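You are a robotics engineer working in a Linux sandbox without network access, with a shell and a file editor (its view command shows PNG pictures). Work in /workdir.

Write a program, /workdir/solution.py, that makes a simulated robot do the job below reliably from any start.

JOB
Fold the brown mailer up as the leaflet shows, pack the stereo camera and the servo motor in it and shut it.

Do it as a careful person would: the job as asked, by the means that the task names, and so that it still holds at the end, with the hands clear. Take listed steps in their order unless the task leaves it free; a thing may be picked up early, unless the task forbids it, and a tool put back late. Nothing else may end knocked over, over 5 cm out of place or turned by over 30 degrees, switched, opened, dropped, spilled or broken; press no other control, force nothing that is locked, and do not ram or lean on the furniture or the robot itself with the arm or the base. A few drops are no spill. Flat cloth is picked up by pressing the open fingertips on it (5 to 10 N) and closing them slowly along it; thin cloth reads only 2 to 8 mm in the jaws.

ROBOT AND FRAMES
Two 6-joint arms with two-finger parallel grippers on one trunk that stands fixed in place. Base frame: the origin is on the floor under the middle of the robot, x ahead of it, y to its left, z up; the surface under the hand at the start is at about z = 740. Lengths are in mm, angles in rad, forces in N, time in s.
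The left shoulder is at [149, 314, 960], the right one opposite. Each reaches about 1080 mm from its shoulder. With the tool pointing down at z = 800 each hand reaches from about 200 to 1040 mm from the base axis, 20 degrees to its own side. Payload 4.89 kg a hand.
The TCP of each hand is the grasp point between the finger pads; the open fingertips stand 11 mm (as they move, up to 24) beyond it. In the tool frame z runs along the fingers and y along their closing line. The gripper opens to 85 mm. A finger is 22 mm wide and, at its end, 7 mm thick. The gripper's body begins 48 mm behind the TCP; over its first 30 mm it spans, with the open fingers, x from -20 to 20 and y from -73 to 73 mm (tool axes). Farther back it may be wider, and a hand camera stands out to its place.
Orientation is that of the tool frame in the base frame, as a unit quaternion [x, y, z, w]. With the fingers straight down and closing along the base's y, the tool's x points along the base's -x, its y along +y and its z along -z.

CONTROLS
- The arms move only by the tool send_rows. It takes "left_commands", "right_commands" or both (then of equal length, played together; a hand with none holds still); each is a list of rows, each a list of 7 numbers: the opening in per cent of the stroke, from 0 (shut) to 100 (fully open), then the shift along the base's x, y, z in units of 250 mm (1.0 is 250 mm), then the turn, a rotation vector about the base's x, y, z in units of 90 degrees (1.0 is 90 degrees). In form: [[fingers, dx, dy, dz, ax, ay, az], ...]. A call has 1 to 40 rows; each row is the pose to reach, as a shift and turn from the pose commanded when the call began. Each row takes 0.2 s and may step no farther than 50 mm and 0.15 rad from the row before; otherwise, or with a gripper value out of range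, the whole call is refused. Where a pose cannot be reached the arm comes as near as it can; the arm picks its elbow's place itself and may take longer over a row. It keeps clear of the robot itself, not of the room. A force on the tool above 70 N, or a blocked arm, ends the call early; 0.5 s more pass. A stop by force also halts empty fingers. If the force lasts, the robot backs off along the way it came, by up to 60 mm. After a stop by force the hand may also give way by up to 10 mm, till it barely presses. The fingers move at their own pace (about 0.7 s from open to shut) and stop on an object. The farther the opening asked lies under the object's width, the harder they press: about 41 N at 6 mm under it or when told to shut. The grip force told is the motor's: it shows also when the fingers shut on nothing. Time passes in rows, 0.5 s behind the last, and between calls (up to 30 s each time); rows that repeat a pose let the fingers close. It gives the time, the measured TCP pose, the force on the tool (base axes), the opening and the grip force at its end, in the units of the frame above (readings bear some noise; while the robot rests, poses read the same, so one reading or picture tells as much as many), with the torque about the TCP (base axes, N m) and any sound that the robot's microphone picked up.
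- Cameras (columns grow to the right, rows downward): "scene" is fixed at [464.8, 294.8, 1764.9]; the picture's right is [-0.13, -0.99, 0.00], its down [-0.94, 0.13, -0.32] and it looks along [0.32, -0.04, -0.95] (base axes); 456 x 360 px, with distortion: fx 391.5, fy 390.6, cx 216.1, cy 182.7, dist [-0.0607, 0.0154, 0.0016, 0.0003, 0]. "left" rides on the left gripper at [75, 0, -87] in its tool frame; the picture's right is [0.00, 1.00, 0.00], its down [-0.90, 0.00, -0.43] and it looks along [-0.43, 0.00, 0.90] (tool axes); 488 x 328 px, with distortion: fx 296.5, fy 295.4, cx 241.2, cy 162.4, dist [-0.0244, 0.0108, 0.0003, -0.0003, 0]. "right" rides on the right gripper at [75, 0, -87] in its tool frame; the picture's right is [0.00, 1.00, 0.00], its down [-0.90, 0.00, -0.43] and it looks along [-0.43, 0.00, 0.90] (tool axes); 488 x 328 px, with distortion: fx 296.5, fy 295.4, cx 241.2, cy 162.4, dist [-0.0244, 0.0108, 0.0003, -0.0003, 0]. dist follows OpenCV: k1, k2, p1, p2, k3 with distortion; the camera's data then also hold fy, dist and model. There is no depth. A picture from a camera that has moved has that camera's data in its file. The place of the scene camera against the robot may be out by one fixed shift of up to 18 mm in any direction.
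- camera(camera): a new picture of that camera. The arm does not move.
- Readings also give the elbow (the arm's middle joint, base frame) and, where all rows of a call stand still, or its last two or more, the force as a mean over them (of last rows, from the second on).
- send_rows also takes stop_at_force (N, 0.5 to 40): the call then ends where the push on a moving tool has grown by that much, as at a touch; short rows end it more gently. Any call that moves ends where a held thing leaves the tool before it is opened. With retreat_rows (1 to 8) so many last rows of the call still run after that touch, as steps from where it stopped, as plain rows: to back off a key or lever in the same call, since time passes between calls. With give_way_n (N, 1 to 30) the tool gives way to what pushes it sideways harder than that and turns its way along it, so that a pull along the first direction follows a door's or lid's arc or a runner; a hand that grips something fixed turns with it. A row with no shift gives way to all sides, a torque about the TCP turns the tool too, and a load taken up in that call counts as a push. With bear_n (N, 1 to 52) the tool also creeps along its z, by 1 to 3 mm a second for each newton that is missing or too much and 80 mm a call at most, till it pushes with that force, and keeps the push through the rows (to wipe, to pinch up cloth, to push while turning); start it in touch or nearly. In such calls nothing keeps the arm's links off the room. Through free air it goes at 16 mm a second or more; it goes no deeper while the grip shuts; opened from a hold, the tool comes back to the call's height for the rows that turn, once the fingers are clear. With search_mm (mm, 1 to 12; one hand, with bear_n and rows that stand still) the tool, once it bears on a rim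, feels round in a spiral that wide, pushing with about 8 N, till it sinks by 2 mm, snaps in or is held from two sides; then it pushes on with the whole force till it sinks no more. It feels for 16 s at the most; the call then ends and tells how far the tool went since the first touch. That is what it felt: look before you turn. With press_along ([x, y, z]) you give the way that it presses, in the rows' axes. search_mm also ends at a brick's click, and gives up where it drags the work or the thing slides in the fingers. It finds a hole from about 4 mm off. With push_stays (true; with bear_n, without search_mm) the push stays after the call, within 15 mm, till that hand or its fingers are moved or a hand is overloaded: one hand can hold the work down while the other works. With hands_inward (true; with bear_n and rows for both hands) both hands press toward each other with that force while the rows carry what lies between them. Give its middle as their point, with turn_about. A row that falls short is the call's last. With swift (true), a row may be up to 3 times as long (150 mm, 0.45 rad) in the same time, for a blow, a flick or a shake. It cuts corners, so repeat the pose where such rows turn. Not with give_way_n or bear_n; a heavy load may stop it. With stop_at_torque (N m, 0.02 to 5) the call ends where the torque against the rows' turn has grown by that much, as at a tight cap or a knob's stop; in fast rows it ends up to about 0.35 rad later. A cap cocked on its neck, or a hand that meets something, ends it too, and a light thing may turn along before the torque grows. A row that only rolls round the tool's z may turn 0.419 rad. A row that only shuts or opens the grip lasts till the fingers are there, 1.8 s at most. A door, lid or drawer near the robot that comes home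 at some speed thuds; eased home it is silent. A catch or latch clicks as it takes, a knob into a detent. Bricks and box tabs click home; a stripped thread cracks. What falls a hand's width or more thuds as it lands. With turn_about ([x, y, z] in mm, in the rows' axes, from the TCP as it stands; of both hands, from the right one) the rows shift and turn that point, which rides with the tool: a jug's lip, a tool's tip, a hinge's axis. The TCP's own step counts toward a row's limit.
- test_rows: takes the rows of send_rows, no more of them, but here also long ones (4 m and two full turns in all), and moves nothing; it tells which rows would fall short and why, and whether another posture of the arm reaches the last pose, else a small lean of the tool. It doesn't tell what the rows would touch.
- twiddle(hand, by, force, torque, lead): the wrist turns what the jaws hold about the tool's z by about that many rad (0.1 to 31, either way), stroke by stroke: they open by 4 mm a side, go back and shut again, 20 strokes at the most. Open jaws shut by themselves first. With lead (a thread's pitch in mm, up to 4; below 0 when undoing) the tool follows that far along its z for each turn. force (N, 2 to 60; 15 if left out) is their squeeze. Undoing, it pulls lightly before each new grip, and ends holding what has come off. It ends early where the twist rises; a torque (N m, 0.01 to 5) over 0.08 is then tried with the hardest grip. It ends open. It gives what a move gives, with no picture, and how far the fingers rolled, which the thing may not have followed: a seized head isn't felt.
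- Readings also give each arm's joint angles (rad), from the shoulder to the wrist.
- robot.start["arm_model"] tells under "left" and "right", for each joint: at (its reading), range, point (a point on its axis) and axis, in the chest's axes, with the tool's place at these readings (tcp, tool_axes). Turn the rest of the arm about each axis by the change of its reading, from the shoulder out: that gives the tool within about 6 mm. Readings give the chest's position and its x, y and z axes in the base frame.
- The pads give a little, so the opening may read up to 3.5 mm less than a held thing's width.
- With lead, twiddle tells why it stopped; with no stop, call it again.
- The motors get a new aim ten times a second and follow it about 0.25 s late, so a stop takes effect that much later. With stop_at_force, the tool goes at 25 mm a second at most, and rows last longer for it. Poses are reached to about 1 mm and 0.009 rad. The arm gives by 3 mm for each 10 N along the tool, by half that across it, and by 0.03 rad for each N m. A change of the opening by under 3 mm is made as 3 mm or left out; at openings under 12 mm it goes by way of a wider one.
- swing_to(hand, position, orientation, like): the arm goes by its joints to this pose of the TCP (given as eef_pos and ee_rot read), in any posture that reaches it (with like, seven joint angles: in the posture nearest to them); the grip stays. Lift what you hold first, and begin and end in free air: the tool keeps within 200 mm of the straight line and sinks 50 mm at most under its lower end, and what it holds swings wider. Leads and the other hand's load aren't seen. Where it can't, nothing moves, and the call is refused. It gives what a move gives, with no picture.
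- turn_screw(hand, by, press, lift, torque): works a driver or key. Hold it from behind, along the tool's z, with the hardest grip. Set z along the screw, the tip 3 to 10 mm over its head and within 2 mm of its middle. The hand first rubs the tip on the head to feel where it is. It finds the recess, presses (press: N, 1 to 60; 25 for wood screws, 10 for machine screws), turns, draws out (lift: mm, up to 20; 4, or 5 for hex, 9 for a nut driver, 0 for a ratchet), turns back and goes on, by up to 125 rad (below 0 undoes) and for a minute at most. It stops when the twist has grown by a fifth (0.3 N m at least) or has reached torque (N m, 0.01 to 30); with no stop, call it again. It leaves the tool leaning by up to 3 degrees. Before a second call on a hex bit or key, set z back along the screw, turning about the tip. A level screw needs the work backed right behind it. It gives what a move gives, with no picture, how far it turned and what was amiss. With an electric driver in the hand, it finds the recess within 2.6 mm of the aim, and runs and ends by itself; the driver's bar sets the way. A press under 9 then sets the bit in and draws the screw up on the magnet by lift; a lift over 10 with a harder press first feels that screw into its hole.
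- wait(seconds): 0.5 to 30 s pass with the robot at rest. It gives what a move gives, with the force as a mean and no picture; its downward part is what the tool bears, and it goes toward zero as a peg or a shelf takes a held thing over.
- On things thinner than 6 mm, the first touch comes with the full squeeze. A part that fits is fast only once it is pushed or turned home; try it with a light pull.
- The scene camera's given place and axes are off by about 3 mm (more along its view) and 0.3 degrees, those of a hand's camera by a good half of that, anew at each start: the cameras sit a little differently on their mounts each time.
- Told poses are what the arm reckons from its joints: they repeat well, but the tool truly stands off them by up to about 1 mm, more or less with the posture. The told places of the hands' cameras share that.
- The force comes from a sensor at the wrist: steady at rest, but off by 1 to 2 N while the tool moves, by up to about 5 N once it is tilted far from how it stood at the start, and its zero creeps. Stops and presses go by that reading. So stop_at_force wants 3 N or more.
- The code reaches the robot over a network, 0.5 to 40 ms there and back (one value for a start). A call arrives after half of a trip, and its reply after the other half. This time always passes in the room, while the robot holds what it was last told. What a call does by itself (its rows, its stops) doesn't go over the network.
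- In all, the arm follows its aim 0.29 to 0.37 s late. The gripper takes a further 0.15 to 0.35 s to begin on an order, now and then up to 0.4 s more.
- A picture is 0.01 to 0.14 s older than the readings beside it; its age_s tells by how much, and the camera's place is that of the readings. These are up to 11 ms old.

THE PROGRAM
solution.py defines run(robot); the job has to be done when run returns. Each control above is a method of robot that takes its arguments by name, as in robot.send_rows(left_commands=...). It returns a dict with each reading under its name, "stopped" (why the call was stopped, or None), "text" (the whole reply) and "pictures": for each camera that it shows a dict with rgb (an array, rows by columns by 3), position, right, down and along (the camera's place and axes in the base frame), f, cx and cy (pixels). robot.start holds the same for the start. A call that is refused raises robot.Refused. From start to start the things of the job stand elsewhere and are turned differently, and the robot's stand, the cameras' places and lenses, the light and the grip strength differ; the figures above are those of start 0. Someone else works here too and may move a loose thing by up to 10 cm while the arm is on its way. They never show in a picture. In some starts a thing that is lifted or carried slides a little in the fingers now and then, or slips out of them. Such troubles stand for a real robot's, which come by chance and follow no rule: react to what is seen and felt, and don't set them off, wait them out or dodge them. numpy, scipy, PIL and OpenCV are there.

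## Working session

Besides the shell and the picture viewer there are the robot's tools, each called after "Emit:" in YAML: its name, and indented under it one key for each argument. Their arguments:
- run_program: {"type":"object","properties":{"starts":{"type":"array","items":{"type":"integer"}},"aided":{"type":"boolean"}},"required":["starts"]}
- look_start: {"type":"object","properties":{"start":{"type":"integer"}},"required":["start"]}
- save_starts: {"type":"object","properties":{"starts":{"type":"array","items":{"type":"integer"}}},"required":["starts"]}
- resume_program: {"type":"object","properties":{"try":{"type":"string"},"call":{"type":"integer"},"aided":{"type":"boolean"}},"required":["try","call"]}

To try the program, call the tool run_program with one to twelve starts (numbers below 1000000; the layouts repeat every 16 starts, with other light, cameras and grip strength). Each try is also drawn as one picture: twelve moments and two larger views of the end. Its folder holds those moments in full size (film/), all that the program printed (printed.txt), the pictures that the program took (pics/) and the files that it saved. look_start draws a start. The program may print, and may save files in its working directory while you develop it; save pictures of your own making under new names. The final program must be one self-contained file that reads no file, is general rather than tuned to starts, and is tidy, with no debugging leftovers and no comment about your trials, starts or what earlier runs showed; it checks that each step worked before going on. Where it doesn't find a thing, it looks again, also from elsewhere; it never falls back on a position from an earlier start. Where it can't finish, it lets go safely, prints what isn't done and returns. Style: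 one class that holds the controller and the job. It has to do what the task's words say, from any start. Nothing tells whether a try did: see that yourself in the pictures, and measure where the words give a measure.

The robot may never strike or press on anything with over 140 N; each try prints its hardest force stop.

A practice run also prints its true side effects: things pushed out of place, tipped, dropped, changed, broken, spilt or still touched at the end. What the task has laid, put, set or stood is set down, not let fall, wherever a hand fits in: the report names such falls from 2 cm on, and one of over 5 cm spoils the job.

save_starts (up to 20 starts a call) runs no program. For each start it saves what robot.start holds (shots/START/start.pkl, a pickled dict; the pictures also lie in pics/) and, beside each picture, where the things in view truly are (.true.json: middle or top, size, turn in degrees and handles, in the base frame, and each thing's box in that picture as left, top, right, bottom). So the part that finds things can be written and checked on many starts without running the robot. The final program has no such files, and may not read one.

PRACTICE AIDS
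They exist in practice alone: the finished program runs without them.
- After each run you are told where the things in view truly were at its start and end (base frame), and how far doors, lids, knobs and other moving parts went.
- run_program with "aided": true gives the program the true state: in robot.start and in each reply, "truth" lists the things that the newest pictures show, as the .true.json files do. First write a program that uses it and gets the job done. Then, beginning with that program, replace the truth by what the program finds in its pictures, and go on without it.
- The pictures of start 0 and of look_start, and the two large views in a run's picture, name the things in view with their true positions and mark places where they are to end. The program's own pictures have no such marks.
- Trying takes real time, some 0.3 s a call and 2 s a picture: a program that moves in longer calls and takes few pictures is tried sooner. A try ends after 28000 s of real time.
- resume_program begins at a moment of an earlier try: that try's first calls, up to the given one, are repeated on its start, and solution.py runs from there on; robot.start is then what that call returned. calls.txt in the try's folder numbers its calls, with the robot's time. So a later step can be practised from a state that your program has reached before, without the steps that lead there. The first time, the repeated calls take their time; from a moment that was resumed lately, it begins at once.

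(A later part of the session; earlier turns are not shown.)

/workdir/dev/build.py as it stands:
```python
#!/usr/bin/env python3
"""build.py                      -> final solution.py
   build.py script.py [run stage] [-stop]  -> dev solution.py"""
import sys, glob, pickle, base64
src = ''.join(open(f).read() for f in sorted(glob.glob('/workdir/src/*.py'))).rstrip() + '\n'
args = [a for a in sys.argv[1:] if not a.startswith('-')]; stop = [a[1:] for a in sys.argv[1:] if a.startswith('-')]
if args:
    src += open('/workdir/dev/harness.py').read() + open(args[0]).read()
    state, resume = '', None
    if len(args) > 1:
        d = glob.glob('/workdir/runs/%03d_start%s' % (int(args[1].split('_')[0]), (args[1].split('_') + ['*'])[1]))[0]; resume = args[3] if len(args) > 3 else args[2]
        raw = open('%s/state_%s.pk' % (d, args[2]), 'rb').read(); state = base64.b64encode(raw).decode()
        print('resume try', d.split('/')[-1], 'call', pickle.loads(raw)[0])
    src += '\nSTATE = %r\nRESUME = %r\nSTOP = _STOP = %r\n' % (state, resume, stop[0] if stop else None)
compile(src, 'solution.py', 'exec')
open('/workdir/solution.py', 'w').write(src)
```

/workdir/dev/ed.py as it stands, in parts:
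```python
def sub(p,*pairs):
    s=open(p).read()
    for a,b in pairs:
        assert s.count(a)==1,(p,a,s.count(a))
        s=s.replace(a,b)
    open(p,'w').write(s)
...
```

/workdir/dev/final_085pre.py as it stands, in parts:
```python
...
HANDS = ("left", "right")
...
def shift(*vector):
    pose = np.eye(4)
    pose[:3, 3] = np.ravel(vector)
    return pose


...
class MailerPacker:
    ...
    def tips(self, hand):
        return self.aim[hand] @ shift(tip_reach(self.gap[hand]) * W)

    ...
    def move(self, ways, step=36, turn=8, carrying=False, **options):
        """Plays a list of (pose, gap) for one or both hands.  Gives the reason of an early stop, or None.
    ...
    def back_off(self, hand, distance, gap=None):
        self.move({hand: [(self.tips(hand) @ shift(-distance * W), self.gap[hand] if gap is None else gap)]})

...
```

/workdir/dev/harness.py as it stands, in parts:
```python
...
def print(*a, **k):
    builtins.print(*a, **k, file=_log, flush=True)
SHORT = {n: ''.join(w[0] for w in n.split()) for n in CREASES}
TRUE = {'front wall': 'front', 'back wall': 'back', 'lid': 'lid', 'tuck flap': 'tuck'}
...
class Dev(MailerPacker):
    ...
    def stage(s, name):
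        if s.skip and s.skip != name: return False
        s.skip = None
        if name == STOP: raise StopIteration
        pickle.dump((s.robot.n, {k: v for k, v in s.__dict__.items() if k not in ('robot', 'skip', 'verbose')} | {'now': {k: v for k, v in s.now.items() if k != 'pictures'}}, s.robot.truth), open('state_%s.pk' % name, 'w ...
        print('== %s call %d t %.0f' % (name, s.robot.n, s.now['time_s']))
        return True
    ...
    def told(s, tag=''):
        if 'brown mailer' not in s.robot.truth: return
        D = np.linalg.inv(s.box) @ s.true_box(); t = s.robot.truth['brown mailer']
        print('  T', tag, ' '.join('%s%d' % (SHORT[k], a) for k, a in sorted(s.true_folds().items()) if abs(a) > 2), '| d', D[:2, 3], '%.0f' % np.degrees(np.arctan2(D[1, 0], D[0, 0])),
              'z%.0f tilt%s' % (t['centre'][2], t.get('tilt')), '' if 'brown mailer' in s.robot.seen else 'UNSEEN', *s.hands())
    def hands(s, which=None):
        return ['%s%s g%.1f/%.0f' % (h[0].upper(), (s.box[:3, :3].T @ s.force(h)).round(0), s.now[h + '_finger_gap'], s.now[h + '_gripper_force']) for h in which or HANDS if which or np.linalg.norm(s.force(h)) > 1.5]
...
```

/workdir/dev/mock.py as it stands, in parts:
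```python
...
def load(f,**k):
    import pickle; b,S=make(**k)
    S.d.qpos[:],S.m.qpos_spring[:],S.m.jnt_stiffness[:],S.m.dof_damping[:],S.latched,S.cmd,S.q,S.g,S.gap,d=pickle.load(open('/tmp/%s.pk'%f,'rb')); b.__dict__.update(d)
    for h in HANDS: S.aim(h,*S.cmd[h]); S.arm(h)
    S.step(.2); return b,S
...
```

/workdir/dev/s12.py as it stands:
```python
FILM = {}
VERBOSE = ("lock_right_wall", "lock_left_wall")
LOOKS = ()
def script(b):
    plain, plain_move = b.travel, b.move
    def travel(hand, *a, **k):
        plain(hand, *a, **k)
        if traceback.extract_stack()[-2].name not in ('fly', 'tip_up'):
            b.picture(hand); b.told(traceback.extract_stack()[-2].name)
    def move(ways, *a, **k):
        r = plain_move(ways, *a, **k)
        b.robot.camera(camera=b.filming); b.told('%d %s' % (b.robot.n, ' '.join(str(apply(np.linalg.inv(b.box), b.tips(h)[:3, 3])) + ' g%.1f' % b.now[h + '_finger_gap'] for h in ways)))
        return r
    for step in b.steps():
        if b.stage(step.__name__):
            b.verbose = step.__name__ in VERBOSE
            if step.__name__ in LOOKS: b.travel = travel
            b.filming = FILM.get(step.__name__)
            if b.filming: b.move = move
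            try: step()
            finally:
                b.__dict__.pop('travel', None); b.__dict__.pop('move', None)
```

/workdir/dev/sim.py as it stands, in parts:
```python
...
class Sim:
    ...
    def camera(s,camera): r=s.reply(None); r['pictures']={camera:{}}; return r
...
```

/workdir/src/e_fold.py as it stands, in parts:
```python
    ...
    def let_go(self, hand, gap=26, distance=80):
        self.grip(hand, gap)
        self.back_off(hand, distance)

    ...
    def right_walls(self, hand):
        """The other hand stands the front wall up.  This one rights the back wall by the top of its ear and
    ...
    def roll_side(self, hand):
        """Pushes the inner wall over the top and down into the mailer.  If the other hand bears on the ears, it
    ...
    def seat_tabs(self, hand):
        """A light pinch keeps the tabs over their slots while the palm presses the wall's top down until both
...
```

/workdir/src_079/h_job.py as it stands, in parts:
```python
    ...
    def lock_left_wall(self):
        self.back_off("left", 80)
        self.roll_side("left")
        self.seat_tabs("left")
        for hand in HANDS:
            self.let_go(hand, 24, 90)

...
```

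```bash
cd /workdir && ls runs/082_start20152 runs/083_start20006 | head -30; cat runs/082_start20152/printed.txt | cut -c1-600; sed -n '/== lock_right_wall/,/== pack_camera/p' runs/083_start20006/log.txt | cut -c1-200; python3 - <<'EOF'
import pickle,glob
for d in ('083_start20152','083_start20006','083_start20097','083_start20191'):
    for f in sorted(glob.glob('runs/%s/look_*.pk'%d)):
        L=pickle.load(open(f,'rb')); t=L['truth']
        k='brown mailer right wall top'
        if k in t and t[k]['now']>30:
            print(d,f[-6:-3],L['who'][-2],{n[13:]:x['now'] for n,x in t.items() if n[13:] in('right wall top','right inner wall','right outer wall','front wall','back wall','right front ear','right back ear','left wall top')})
EOF
```

```text
runs/082_start20152:
calls.txt
film
film.png
pics
printed.txt
solution.py

runs/083_start20006:
calls.txt
film
film.png
log.txt
look_002.pk
look_004.pk
look_006.pk
look_008.pk
look_010.pk
look_022.pk
look_029.pk
look_039.pk
look_041.pk
look_048.pk
look_058.pk
look_061.pk
look_063.pk
look_065.pk
look_070.pk
look_076.pk
look_088.pk
The mailer is folded, packed and shut.
== lock_right_wall call 192 t 481
   m193 [ 40.9 -55.   22.2] R[ 0. -2.  9.] g4.0/32
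   m194 [-115.  -35.  190.] L[ 0.  1. -0.] g20.0/0 R[ 0. -1.  8.] g4.0/32
  fit195 steady l 0.82/142 moved [-0.6  0.5  2.1] err [ 0.6  1.3 -0.1]  |
   m196 [-98.   40.5 121.4] L[-1. -1.  0.] g0.0/29 R[-0. -1.  8.] g4.0/32
  fit197 right_walls l 0.97/116 moved [-0.9  0.2  0.4] err [-0.2  1.5  0.3]  |
   m198 [-98.   40.7  65.4] L[-0. -0.  0.] g0.0/30 R[ 0. -1.  7.] g4.0/32
   m199 [-86.    2.5  42.7] L[-1. -0.  7.] g18.0/0 R[ 0. -0.  6.] g4.0/32
   m200 [-86.    2.5  42.7] L[ 0. -1. 15.] g18.5/0 R[0. 2. 4.] g4.4/32
   m201 [ 39.9 -57.4  22.2] R[-1.  0.  0.] g26.0/0 L[ 1. -1. 13.] g19.6/0
  fit202 right_walls l 0.95/78 moved [-0.1 -0.1  0.3] err [-0.3  0.4 -0.4]  |rbe87
   m203 [ 73.5 -56.7  94.7] R[-1.  1.  0.] g26.0/0 L[ 0. -1. 14.] g20.0/1
   m204 [216.    0.  105.5] R[-2.  1.  0.] g0.0/29 L[ 1. -2. 14.] g20.0/0
  fit205 roll_side r 0.63/128 moved [ 0.4  0.4 -0.3] err [ 0.1  0.8 -0.7] f88/92 l-1/-9 |l-9
   m206 [73.   0.  79.2] R[-1.  0.  2.] g38.1/0 L[-1. -1. 14.] g20.0/0
   m207 [74.5 24.  21.8] R[-0. -0.  2.] g33.7/0 L[ 0. -2. 14.] g18.7/0
   m208 [-86.7   2.3  42.8] L[-1. -0.  4.] g18.5/0 R[ 1. -1.  1.] g34.1/1
   m209 [81.  24.  18.8] R[ 1. -1.  4.] g12.8/10 L[-1.  0.  4.] g18.5/0
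   m210 [85.  24.  17.8] R[-3. -2.  5.] g9.2/28 L[0. 0. 4.] g18.5/0
   [211] heard: click, click
   m211 [85.  24.  15.8] R[ 0. -0.  0.] g20.9/0
   m212 [85.  24.  12.8] R[ 1. -1.  5.] g9.7/36
== lock_left_wall call 212 t 532
   m213 [-86.4  -3.5 122.6] L[ 0.  0. -0.] g17.6/0 R[ 2. -1.  9.] g9.7/36
   m214 [-216.    -0.   105.5] L[1. 1. 0.] g0.0/29 R[ 1. -2.  6.] g9.2/36
  fit215 roll_side l 0.66/158 moved [-0.5  2.8  0.4] err [-0.5  0.6  0.7] f89/84 li34/28 rt90/79 ri90/100 |ri100 rt79
   m216 [-73.   -0.   79.2] L[1. 0. 1.] g38.5/1 R[ 0. -0.  6.] g9.2/36
   m217 [-74.5  24.   21.8] L[ 0. -0.  2.] g33.2/2 R[0. 0. 5.] g9.2/36
   m218 [-81.   24.   18.8] L[ 1. -2.  6.] g13.6/13 R[2. 1. 6.] g9.2/36
   m219 [-85.   24.   17.8] L[4. 1. 5.] g9.2/35 R[1. 0. 6.] g9.2/36
   [220] heard: click, click
   m220 [-85.   24.   15.8] L[ 2.  0. -2.] g20.9/0 R[ 0. -0.  8.] g9.2/36
   m221 [-85.   24.   12.8] L[ 1. -2.  5.] g9.7/36 R[0. 0. 7.] g9.2/36
   m222 [-85.   24.   12.8] L[ 2.  1. -1.] g24.4/0 R[-0. -2.  6.] g9.2/36
   m223 [-85.  -31.4  83.7] L[ 3.  1. -1.] g24.4/0 R[1. 1. 9.] g9.2/36
   m224 [85.7 20.6 12.8] R[ 1. -0.  1.] g24.0/0 L[ 2.  1. -1.] g24.4/0
   m225 [ 85.3 -34.8  83.7] R[0. 0. 0.] g24.0/0 L[ 2.  1. -2.] g24.4/0
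== pack_camera call 225 t 570
083_start20152 200 lock_left_wall {'right inner wall': 101.0, 'right outer wall': 89.7, 'right back ear': 89.5, 'right wall top': 79.4, 'right front ear': 89.5, 'back wall': 89.1, 'front wall': 85.8, 'left wall top': 0.4}
083_start20152 213 view_mailer {'left wall top': 92.1, 'right wall top': 77.9, 'front wall': 89.0, 'back wall': 88.9}
083_start20152 245 pack {'left wall top': 92.1, 'back wall': 88.9, 'front wall': 89.0, 'right wall top': 77.9, 'right inner wall': 101.2}
083_start20152 251 view_mailer {'left wall top': 92.1, 'right wall top': 77.9, 'front wall': 89.0, 'back wall': 89.0}
083_start20152 254 view_mailer {'right wall top': 77.9, 'left wall top': 92.1, 'front wall': 89.0, 'right inner wall': 101.2, 'right outer wall': 89.6, 'back wall': 89.0}
083_start20152 256 pack {'front wall': 89.0, 'right front ear': 89.5, 'right wall top': 77.9, 'right inner wall': 101.2, 'right outer wall': 89.6, 'left wall top': 92.1, 'back wall': 89.0}
083_start20152 262 to_entry {'front wall': 89.0, 'right front ear': 89.5, 'right inner wall': 101.2, 'right wall top': 77.9, 'right outer wall': 89.6, 'left wall top': 92.1, 'back wall': 89.0}
083_start20152 264 pack {'right wall top': 77.9, 'back wall': 89.0, 'right inner wall': 101.2, 'front wall': 89.0, 'right outer wall': 89.6, 'right front ear': 89.5, 'left wall top': 92.1}
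083_start20152 270 view_mailer {'right wall top': 77.9, 'left wall top': 92.1, 'front wall': 89.1, 'right inner wall': 101.2, 'right outer wall': 89.6, 'back wall': 89.0}
083_start20006 215 lock_left_wall {'right inner wall': 100.5, 'right outer wall': 89.7, 'right back ear': 89.5, 'right wall top': 79.9, 'right front ear': 89.4, 'back wall': 86.7, 'front wall': 84.6, 'left wall top': -0.7}
083_start20006 228 view_mailer {'left wall top': 92.1, 'right wall top': 78.5, 'front wall': 88.9, 'back wall': 88.9}
083_start20006 249 pack {'left wall top': 92.1, 'back wall': 88.9, 'front wall': 88.9, 'right wall top': 78.5, 'right inner wall': 100.7}
083_start20006 255 view_mailer {'left wall top': 92.1, 'right wall top': 78.5, 'front wall': 89.0, 'back wall': 88.9}
083_start20006 258 view_mailer {'right wall top': 78.5, 'left wall top': 92.1, 'front wall': 89.0, 'right inner wall': 100.7, 'right outer wall': 89.6, 'back wall': 88.9}
083_start20006 260 pack {'front wall': 89.0, 'right front ear': 89.5, 'right wall top': 78.5, 'right inner wall': 100.7, 'right outer wall': 89.6, 'left wall top': 92.1, 'back wall': 88.9}
083_start20006 262 pack {'front wall': 89.0, 'right front ear': 89.5, 'right wall top': 78.5, 'right inner wall': 100.7, 'right outer wall': 89.6, 'left wall top': 92.1, 'back wall': 88.9}
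083_start20006 268 to_entry {'front wall': 89.0, 'right front ear': 89.5, 'right inner wall': 100.7, 'right wall top': 78.5, 'right outer wall': 89.6, 'left wall top': 92.1, 'back wall': 88.9}
083_start20006 270 pack {'right wall top': 78.5, 'back wall': 88.9, 'right inner wall': 100.7, 'front wall': 89.0, 'right outer wall': 89.6, 'right front ear': 89.5, 'left wall top': 92.1}
083_start20006 276 view_mailer {'right wall top': 78.5, 'left wall top': 92.1, 'front wall': 89.0, 'right inner wall': 100.7, 'right outer wall': 89.6, 'back wall': 89.0}
083_start20097 212 lock_left_wall {'right inner wall': 89.0, 'right outer wall': 89.6, 'right wall top': 91.5, 'right back ear': 89.5, 'right front ear': 89.5, 'back wall': 88.0, 'front wall': 88.1, 'left wall top': -0.6}
083_start20097 225 view_mailer {'left wall top': 91.5, 'right wall top': 90.2, 'front wall': 89.0, 'back wall': 89.0}
083_start20097 247 view_mailer {'left wall top': 91.5, 'right wall top': 90.2, 'front wall': 89.0, 'back wall': 89.0}
083_start20097 257 to_entry {'left wall top': 91.5, 'front wall': 89.0, 'back wall': 89.0, 'right inner wall': 89.1, 'right front ear': 89.5, 'right wall top': 90.2}
083_start20097 259 pack {'left wall top': 91.5, 'back wall': 89.0, 'front wall': 89.0, 'right wall top': 90.2, 'right inner wall': 89.1, 'right outer wall': 89.5}
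083_start20097 265 view_mailer {'left wall top': 91.5, 'right wall top': 90.2, 'front wall': 89.0, 'back wall': 89.0, 'right inner wall': 89.1}
083_start20097 268 view_mailer {'right wall top': 90.2, 'left wall top': 91.5, 'front wall': 89.0, 'back wall': 89.0, 'right inner wall': 89.1, 'right outer wall': 89.5}
083_start20097 270 pack {'front wall': 89.0, 'right front ear': 89.5, 'right wall top': 90.2, 'right inner wall': 89.1, 'right outer wall': 89.5, 'left wall top': 91.5, 'back wall': 89.0}
083_start20097 276 to_entry {'front wall': 89.0, 'right front ear': 89.5, 'right inner wall': 89.1, 'right wall top': 90.2, 'right outer wall': 89.5, 'left wall top': 91.5, 'back wall': 89.0}
083_start20097 278 pack {'right wall top': 90.2, 'right inner wall': 89.1, 'back wall': 89.0, 'front wall': 89.0, 'right outer wall': 89.5, 'right front ear': 89.5, 'left wall top': 91.5}
083_start20097 284 view_mailer {'right wall top': 90.2, 'left wall top': 91.5, 'front wall': 89.1, 'right inner wall': 89.1, 'back wall': 89.1, 'right outer wall': 89.5}
083_start20191 212 lock_left_wall {'right outer wall': 89.6, 'right inner wall': 88.2, 'right back ear': 89.5, 'right wall top': 92.3, 'right front ear': 89.5, 'back wall': 87.7, 'front wall': 90.4, 'left wall top': 0.5}
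083_start20191 225 view_mailer {'left wall top': 91.9, 'right wall top': 91.0, 'front wall': 90.4, 'back wall': 89.2}
083_start20191 246 pack {'left wall top': 91.9, 'back wall': 89.2, 'front wall': 90.4, 'right wall top': 91.0, 'right inner wall': 88.3}
083_start20191 252 view_mailer {'left wall top': 91.9, 'right wall top': 91.0, 'front wall': 90.4, 'back wall': 89.2}
083_start20191 255 view_mailer {'right wall top': 91.0, 'left wall top': 91.9, 'front wall': 90.4, 'right inner wall': 88.3, 'right outer wall': 89.5, 'back wall': 89.2}
083_start20191 257 pack {'front wall': 90.4, 'right front ear': 89.5, 'right wall top': 91.0, 'right inner wall': 88.3, 'right outer wall': 89.5, 'left wall top': 91.9, 'back wall': 89.2}
083_start20191 259 pack {'front wall': 90.4, 'right front ear': 89.5, 'right wall top': 91.0, 'right inner wall': 88.3, 'right outer wall': 89.5, 'left wall top': 91.9, 'back wall': 89.2}
083_start20191 265 to_entry {'front wall': 90.4, 'right front ear': 89.5, 'right inner wall': 88.3, 'right wall top': 91.0, 'right outer wall': 89.5, 'left wall top': 91.9, 'back wall': 89.2}
083_start20191 267 pack {'right wall top': 91.0, 'right inner wall': 88.3, 'back wall': 89.2, 'front wall': 90.4, 'right outer wall': 89.5, 'left wall top': 91.9}
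083_start20191 273 view_mailer {'right wall top': 91.0, 'left wall top': 91.9, 'front wall': 90.4, 'right inner wall': 88.3, 'right outer wall': 89.5, 'back wall': 89.2}
```

```bash
cd /workdir && python3 - <<'EOF'
exec(open('/workdir/dev/ed.py').read())
p='/workdir/src/e_fold.py'
s=open(p).read().rstrip('\n')+'''

    def press_home(self, hand):
        """The ears can prise a locked wall's top up a little until both side walls hold them.  So it is pressed again."""
        held = self.tips(hand)
        self.move({hand: [(shift(w * W) @ held, 22) for w in (0, 0, 0, 0, -19, -19, -19, -19, 0)]}, step=2.5)
'''
open(p,'w').write(s)
sub('/workdir/src/h_job.py',('''        self.seat_tabs("left")
''','''        self.seat_tabs("left")
        self.press_home("right")
'''))
EOF
cat > dev/s13.py <<'EOF'
def script(b):
    def peek(tag):
        f = {}
        for cam in ('left', 'right', 'scene'):
            b.robot.camera(camera=cam); f.update({n[13:]: t['now'] for n, t in b.robot.seen.items() if n[13:] in TRUE})
        print('  P', tag, ' '.join('%s %.1f' % (SHORT[TRUE[k]], a) for k, a in sorted(f.items()) if k in ('right wall top', 'right inner wall', 'right outer wall', 'front wall', 'back wall', 'left wall top', 'left inner wall')), *b.hands(HANDS))
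    b.stage('lock_right_wall')
    b.right_walls('left'); b.roll_side('right'); b.seat_tabs('right'); peek('right seated')
    b.back_off('left', 80); peek('left off')
    b.roll_side('left'); peek('left rolled')
    b.seat_tabs('left'); peek('left seated')
    b.press_home('right'); peek('home')
    for hand in HANDS: b.let_go(hand, 24, 90)
    peek('free'); b.told('end')
EOF
python3 dev/build.py dev/s13.py 83_20152 lock_right_wall
```

```text
resume try 083_start20152 call 175
```

Emit:
resume_program:
  try: "083_start20152"
  call: 175
  aided: true

```text
start 20152: the program ran to its end; ended at 532 s after 54 calls; force stops 0; side effects: none; picture: runs/086_start20152/film.png
truly, at the start (base frame, mm): brown mailer middle [763.0, 148.0, 741.0], turned 178.0 degrees; stereo camera middle [1068.0, 134.0, 750.0], turned 20.0 degrees; brown mailer inside top [763.0, 144.0, 743.0], turned 178.0 degrees; servo motor middle [489.0, 71.0, 749.0], turned -160.0 degrees; mailer leaflet middle [751.0, -245.0, 873.0], turned -174.0 degrees; brown mailer tuck flap middle [753.0, -95.0, 741.0], turned to -0.0 degrees (shut 90.0, open 0.0); brown mailer right lid wing middle [658.0, -14.0, 741.0], turned to 0.0 degrees (shut 90.0, open 0.0); brown mailer right front ear middle [658.0, 234.0, 741.0], turned to -0.0 degrees (shut 90.0, open 0.0); brown mailer lid middle [756.0, -17.0, 741.0], turned to -0.0 degrees (shut 90.0, open 0.0); wiring chart middle [790.0, -466.0, 880.0], turned 0.0 degrees; brown mailer left lid wing middle [855.0, -22.0, 741.0], turned to 0.0 degrees (shut 90.0, open 0.0); brown mailer front wall middle [766.0, 231.0, 741.0], turned to 0.0 degrees (shut 90.0, open 0.0); brown mailer right inner wall middle [580.0, 155.0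, 741.0], turned to 0.0 degrees (shut 90.0, open 0.0); brown mailer right wall top middle [612.0, 154.0, 741.0], turned to 0.0 degrees (shut 90.0, open 0.0); brown mailer right back ear middle [651.0, 70.0, 741.0], turned to 0.0 degrees (shut 90.0, open 0.0); brown mailer right outer wall middle [645.0, 153.0, 741.0], turned to -0.0 degrees (shut 90.0, open 0.0)
truly, at the end (base frame, mm): brown mailer middle [417.0, 12.0, 741.0], turned -89.0 degrees; stereo camera middle [1068.0, 134.0, 750.0], turned 20.0 degrees; brown mailer inside top [421.0, 12.0, 743.0], turned -89.0 degrees; servo motor middle [240.0, -20.0, 749.0], turned 90.0 degrees; brown mailer left wall top middle [415.0, 97.0, 800.0], turned to 91.9 degrees (shut 90.0, open 0.0); brown mailer right wall top middle [419.0, -74.0, 800.0], turned to 91.7 degrees (shut 90.0, open 0.0); brown mailer left front ear middle [384.0, 96.0, 770.0], turned to 89.5 degrees (shut 90.0, open 0.0); brown mailer right front ear middle [388.0, -74.0, 770.0], turned to 89.5 degrees (shut 90.0, open 0.0); brown mailer left inner wall middle [415.0, 93.0, 771.0], turned to 87.4 degrees (shut 90.0, open 0.0); brown mailer left outer wall middle [415.0, 100.0, 771.0], turned to 89.5 degrees (shut 90.0, open 0.0); brown mailer right outer wall middle [419.0, -77.0, 771.0], turned to 89.5 degrees (shut 90.0, open 0.0); brown mailer right inner wall middle [419.0, -70.0, 771.0], turned to 87.6 degrees (shut 90.0, open 0.0); brown mailer right lid wing middle [477.0, -86.0, 853.0], turned to 0.1 degrees (shut 90.0, open 0.0); brown mailer left lid wing middle [472.0, 112.0, 853.0], turned to -0.9 degrees (shut 90.0, open 0.0); brown mailer front wall middle [363.0, 10.0, 771.0], turned to 89.0 degrees (shut 90.0, open 0.0);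 brown mailer lid middle [474.0, 13.0, 853.0], turned to -1.1 degrees (shut 90.0, open 0.0)
truly, parts that move: brown mailer tuck flap turns from 90 (shut) to 0 (open) degrees: -0 at the start, -0 to -0 on the way, -0 at the end; brown mailer right lid wing turns from 90 (shut) to 0 (open) degrees: 0 at the start, 0 to 0.1 on the way, 0.1 at the end; brown mailer right front ear turns from 90 (shut) to 0 (open) degrees: -0 at the start, -0 to 90 on the way, 89.5 at the end; brown mailer lid turns from 90 (shut) to 0 (open) degrees: -0 at the start, -4.9 to -0 on the way, -1.1 at the end; brown mailer left lid wing turns from 90 (shut) to 0 (open) degrees: 0 at the start, -1 to 0.4 on the way, -0.9 at the end; brown mailer front wall turns from 90 (shut) to 0 (open) degrees: 0 at the start, 0 to 90.1 on the way, 89 at the end; brown mailer right inner wall turns from 90 (shut) to 0 (open) degrees: 0 at the start, 0 to 139.4 on the way, 87.6 at the end; brown mailer right wall top turns from 90 (shut) to 0 (open) degrees: 0 at the start, -0.2 to 91.7 on the way, 91.7 at the end
```

```bash
cd /workdir && cat runs/086_start20152/log.txt | cut -c1-220
```

```text
== lock_right_wall call 175 t 435
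  fit180 steady l 0.80/140 moved [-2.6 -1.3  2.7] err [-0.7 -0.7  0.2]  |
  fit182 right_walls l 0.88/99 moved [1.  0.7 0.1] err [0.3 0.  0.2]  |
  fit187 right_walls l 0.97/76 moved [0.2 0.7 0.3] err [ 0.4 -0.3 -0.5]  |rbe84
  fit190 roll_side r 0.65/136 moved [-0.   0.5 -0. ] err [ 0.4  0.2 -0.5]  |
   [196] heard: click, click
  P right seated b 87.0 li 28.3 lt 0.4 ri 89.0 ro 89.7 rt 91.5 L[0. 0. 2.] g18.8/0 R[ 2.  0. 11.] g9.6/21
  P left off b 87.0 f 87.1 li 28.3 lt 0.4 ri 89.0 ro 89.7 rt 91.5 L[ 0. -0. -1.] g17.6/0 R[2. 0. 8.] g9.6/21
  fit206 roll_side l 0.71/157 moved [-3.2 -1.1 -0. ] err [-1.9 -1.9 -0.5]  |
  P left rolled b 87.4 f 87.4 li 127.5 lt 43.8 ri 89.0 ro 89.6 rt 91.5 L[ 2. -0.  1.] g15.6/11 R[0. 1. 7.] g9.6/21
   [214] heard: click, click
  P left seated b 88.7 f 88.7 lt 93.2 ri 89.1 ro 89.6 rt 91.4 L[4. 0. 3.] g9.6/21 R[-3.  0.  7.] g9.6/21
  P home b 88.9 f 88.9 lt 93.2 ri 87.6 ro 89.5 rt 91.7 L[ 1. -0.  2.] g9.6/21 R[1. 0. 2.] g22.3/0
  P free f 89.0 li 87.4 lt 91.9 ri 87.6 ro 89.5 rt 91.7 L[ 1.  1. -4.] g24.4/0 R[0. 0. 2.] g22.3/0
  T end f89 lfe89 li87 lo89 lt91 rfe89 ri87 ro89 rt91 | d [-0.2  1.9] -1 z741 tilt0  L[ 1.  1. -4.] g24.4/0 R[0. 0. 2.] g22.3/0
== end call 229 t 532
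```

```bash
cd /workdir && python3 dev/build.py dev/s12.py 83_20152 lock_right_wall -pack_camera
```

```text
resume try 083_start20152 call 175
```

Emit:
resume_program:
  try: "083_start20152"
  call: 175
  aided: true

```text
start 20152: the program ran to its end; ended at 534 s after 36 calls; force stops 0; side effects: none; picture: runs/087_start20152/film.png
truly, at the start (base frame, mm): brown mailer middle [763.0, 148.0, 741.0], turned 178.0 degrees; stereo camera middle [1068.0, 134.0, 750.0], turned 20.0 degrees; brown mailer inside top [763.0, 144.0, 743.0], turned 178.0 degrees; servo motor middle [489.0, 71.0, 749.0], turned -160.0 degrees; mailer leaflet middle [751.0, -245.0, 873.0], turned -174.0 degrees; brown mailer tuck flap middle [753.0, -95.0, 741.0], turned to -0.0 degrees (shut 90.0, open 0.0); brown mailer right lid wing middle [658.0, -14.0, 741.0], turned to 0.0 degrees (shut 90.0, open 0.0); brown mailer right front ear middle [658.0, 234.0, 741.0], turned to -0.0 degrees (shut 90.0, open 0.0); brown mailer lid middle [756.0, -17.0, 741.0], turned to -0.0 degrees (shut 90.0, open 0.0); wiring chart middle [790.0, -466.0, 880.0], turned 0.0 degrees; brown mailer left lid wing middle [855.0, -22.0, 741.0], turned to 0.0 degrees (shut 90.0, open 0.0); brown mailer front wall middle [766.0, 231.0, 741.0], turned to 0.0 degrees (shut 90.0, open 0.0); brown mailer right inner wall middle [580.0, 155.0, 741.0], turned to 0.0 degrees (shut 90.0, open 0.0); brown mailer right wall top middle [612.0, 154.0, 741.0], turned to 0.0 degrees (shut 90.0, open 0.0); brown mailer right back ear middle [651.0, 70.0, 741.0], turned to 0.0 degrees (shut 90.0, open 0.0); brown mailer right outer wall middle [645.0, 153.0, 741.0], turned to -0.0 degrees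 (shut 90.0, open 0.0)
truly, at the end (base frame, mm): brown mailer middle [417.0, 12.0, 741.0], turned -89.0 degrees; stereo camera middle [1068.0, 134.0, 750.0], turned 20.0 degrees; brown mailer inside top [421.0, 12.0, 743.0], turned -89.0 degrees; servo motor middle [240.0, -20.0, 749.0], turned 90.0 degrees; brown mailer left wall top middle [415.0, 97.0, 800.0], turned to 92.1 degrees (shut 90.0, open 0.0); brown mailer right wall top middle [418.0, -74.0, 800.0], turned to 92.0 degrees (shut 90.0, open 0.0); brown mailer left front ear middle [384.0, 96.0, 770.0], turned to 89.5 degrees (shut 90.0, open 0.0); brown mailer right front ear middle [388.0, -74.0, 770.0], turned to 89.5 degrees (shut 90.0, open 0.0); brown mailer left inner wall middle [415.0, 93.0, 771.0], turned to 87.2 degrees (shut 90.0, open 0.0); brown mailer left outer wall middle [415.0, 100.0, 771.0], turned to 89.5 degrees (shut 90.0, open 0.0); brown mailer right outer wall middle [418.0, -77.0, 771.0], turned to 89.5 degrees (shut 90.0, open 0.0); brown mailer right inner wall middle [418.0, -70.0, 771.0], turned to 87.3 degrees (shut 90.0, open 0.0); brown mailer right lid wing middle [475.0, -86.0, 853.0], turned to 0.1 degrees (shut 90.0, open 0.0); brown mailer left lid wing middle [472.0, 111.0, 853.0], turned to -0.9 degrees (shut 90.0, open 0.0); brown mailer left back ear middle [446.0, 97.0, 770.0], turned to 89.5 degrees (shut 90.0, open 0.0); brown mailer right back ear middle [449.0, -73.0, 770.0], turned to 89.5 degrees (shut 90.0, open 0.0)
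truly, parts that move: brown mailer tuck flap turns from 90 (shut) to 0 (open) degrees: -0 at the start, -0 to -0 on the way, -0 at the end; brown mailer right lid wing turns from 90 (shut) to 0 (open) degrees: 0 at the start, 0 to 0.1 on the way, 0.1 at the end; brown mailer right front ear turns from 90 (shut) to 0 (open) degrees: -0 at the start, -0 to 90 on the way, 89.5 at the end; brown mailer lid turns from 90 (shut) to 0 (open) degrees: -0 at the start, -5.1 to -0 on the way, -0.8 at the end; brown mailer left lid wing turns from 90 (shut) to 0 (open) degrees: 0 at the start, -1 to 0.4 on the way, -0.9 at the end; brown mailer front wall turns from 90 (shut) to 0 (open) degrees: 0 at the start, 0 to 90.6 on the way, 87.4 at the end; brown mailer right inner wall turns from 90 (shut) to 0 (open) degrees: 0 at the start, 0 to 139.3 on the way, 87.3 at the end; brown mailer right wall top turns from 90 (shut) to 0 (open) degrees: 0 at the start, -0.2 to 92 on the way, 92 at the end
```

```bash
cd /workdir && tail -28 runs/087_start20152/log.txt | cut -c1-220
```

```text
   m188 [ 73.9 -54.7  93.1] R[2. 1. 1.] g25.9/0 L[ 1.  0. 14.] g20.4/0
   m189 [216.    0.  105.5] R[3. 2. 2.] g0.0/17 L[ 1.  0. 14.] g20.4/0
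  fit190 roll_side r 0.65/132 moved [-0.1  0.7 -0. ] err [0.1 1.  0.3]  |
   m191 [73.   0.  79.2] R[-0.  0.  3.] g37.9/0 L[ 1.  0. 14.] g19.9/0
   m192 [74.5 24.  21.8] R[ 4. -1.  3.] g31.2/2 L[-0.  0. 14.] g20.4/0
   m193 [-85.4   1.1  43.5] L[-1. -0.  2.] g18.0/0 R[ 2. -1.  3.] g31.2/1
   m194 [81.  24.  18.8] R[3. 0. 7.] g14.8/18 L[-1.  1.  2.] g18.0/0
   m195 [85.  24.  17.8] R[1. 1. 4.] g9.2/15 L[-1. -0.  4.] g18.0/0
   [196] heard: click, click
   m196 [85.  24.  15.8] R[0. 0. 2.] g21.1/0 L[-0.  0.  2.] g17.6/0
   m197 [85.  24.  12.8] R[-0. -3. 10.] g9.6/21 L[-0.  1.  2.] g17.6/0
== lock_left_wall call 197 t 491
   m198 [-85.2  -4.9 123.3] L[ 0. -0. -1.] g16.3/0 R[1. 1. 6.] g9.6/21
   m199 [-216.     0.   105.5] L[ 0. -1. -1.] g0.0/17 R[ 1. -0.  7.] g9.6/21
  fit200 roll_side l 0.76/176 moved [-2.7 -1.1 -0.3] err [-0.5 -1.2  0. ]  |
   m201 [-73.    0.   79.2] L[1. 1. 1.] g37.9/1 R[ 1. -0. 10.] g9.6/20
   m202 [-74.5  24.   21.8] L[ 2. -0. -1.] g33.1/1 R[-1.  2.  6.] g9.6/21
   m203 [-81.   24.   18.8] L[ 0.  1. -1.] g13.9/6 R[ 1. -1.  7.] g9.6/21
   m204 [-85.   24.   17.8] L[ 3. -0. -0.] g9.2/20 R[-0. -0.  8.] g9.6/21
   [205] heard: click, click
   m205 [-85.   24.   15.8] L[ 1.  0. -3.] g21.1/0 R[0. 1. 8.] g9.6/21
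   m206 [-85.   24.   12.8] L[1. 0. 2.] g9.6/21 R[-1.  0.  7.] g9.6/21
   m207 [87.5 25.6 12.8] R[0. 0. 2.] g22.3/0 L[ 1. -1.  2.] g9.6/21
   m208 [-85.   24.   12.8] L[ 1.  1. -3.] g24.4/0 R[0. 0. 2.] g22.3/0
   m209 [-85.  -31.4  83.7] L[ 1.  1. -4.] g24.4/0 R[0. 0. 2.] g22.3/0
   m210 [87.5 25.6 12.8] R[1. 1. 2.] g22.3/0 L[ 1.  1. -4.] g24.4/0
   m211 [ 87.8 -29.8  83.7] R[1. 0. 2.] g22.3/0 L[ 1.  1. -4.] g24.4/0
== pack_camera call 211 t 534
```

```bash
cd /workdir && python3 - <<'EOF'
exec(open('/workdir/dev/ed.py').read())
sub('/workdir/src/e_fold.py',('''"""The ears can prise a locked wall's top up a little until both side walls hold them.  So it is pressed again."""''','''"""Presses a locked wall's top once more with the palm, for it can stand a little proud of square."""'''))
EOF
python3 dev/build.py && cp solution.py dev/final_088.py && awk 'length>135{print FILENAME": "FNR": "length}' solution.py; wc solution.py; python3 -m pyflakes solution.py 2>&1 | head
```

```text
solution.py: 730: 136
 1476  9853 79810 solution.py
python3.13: No module named pyflakes
```

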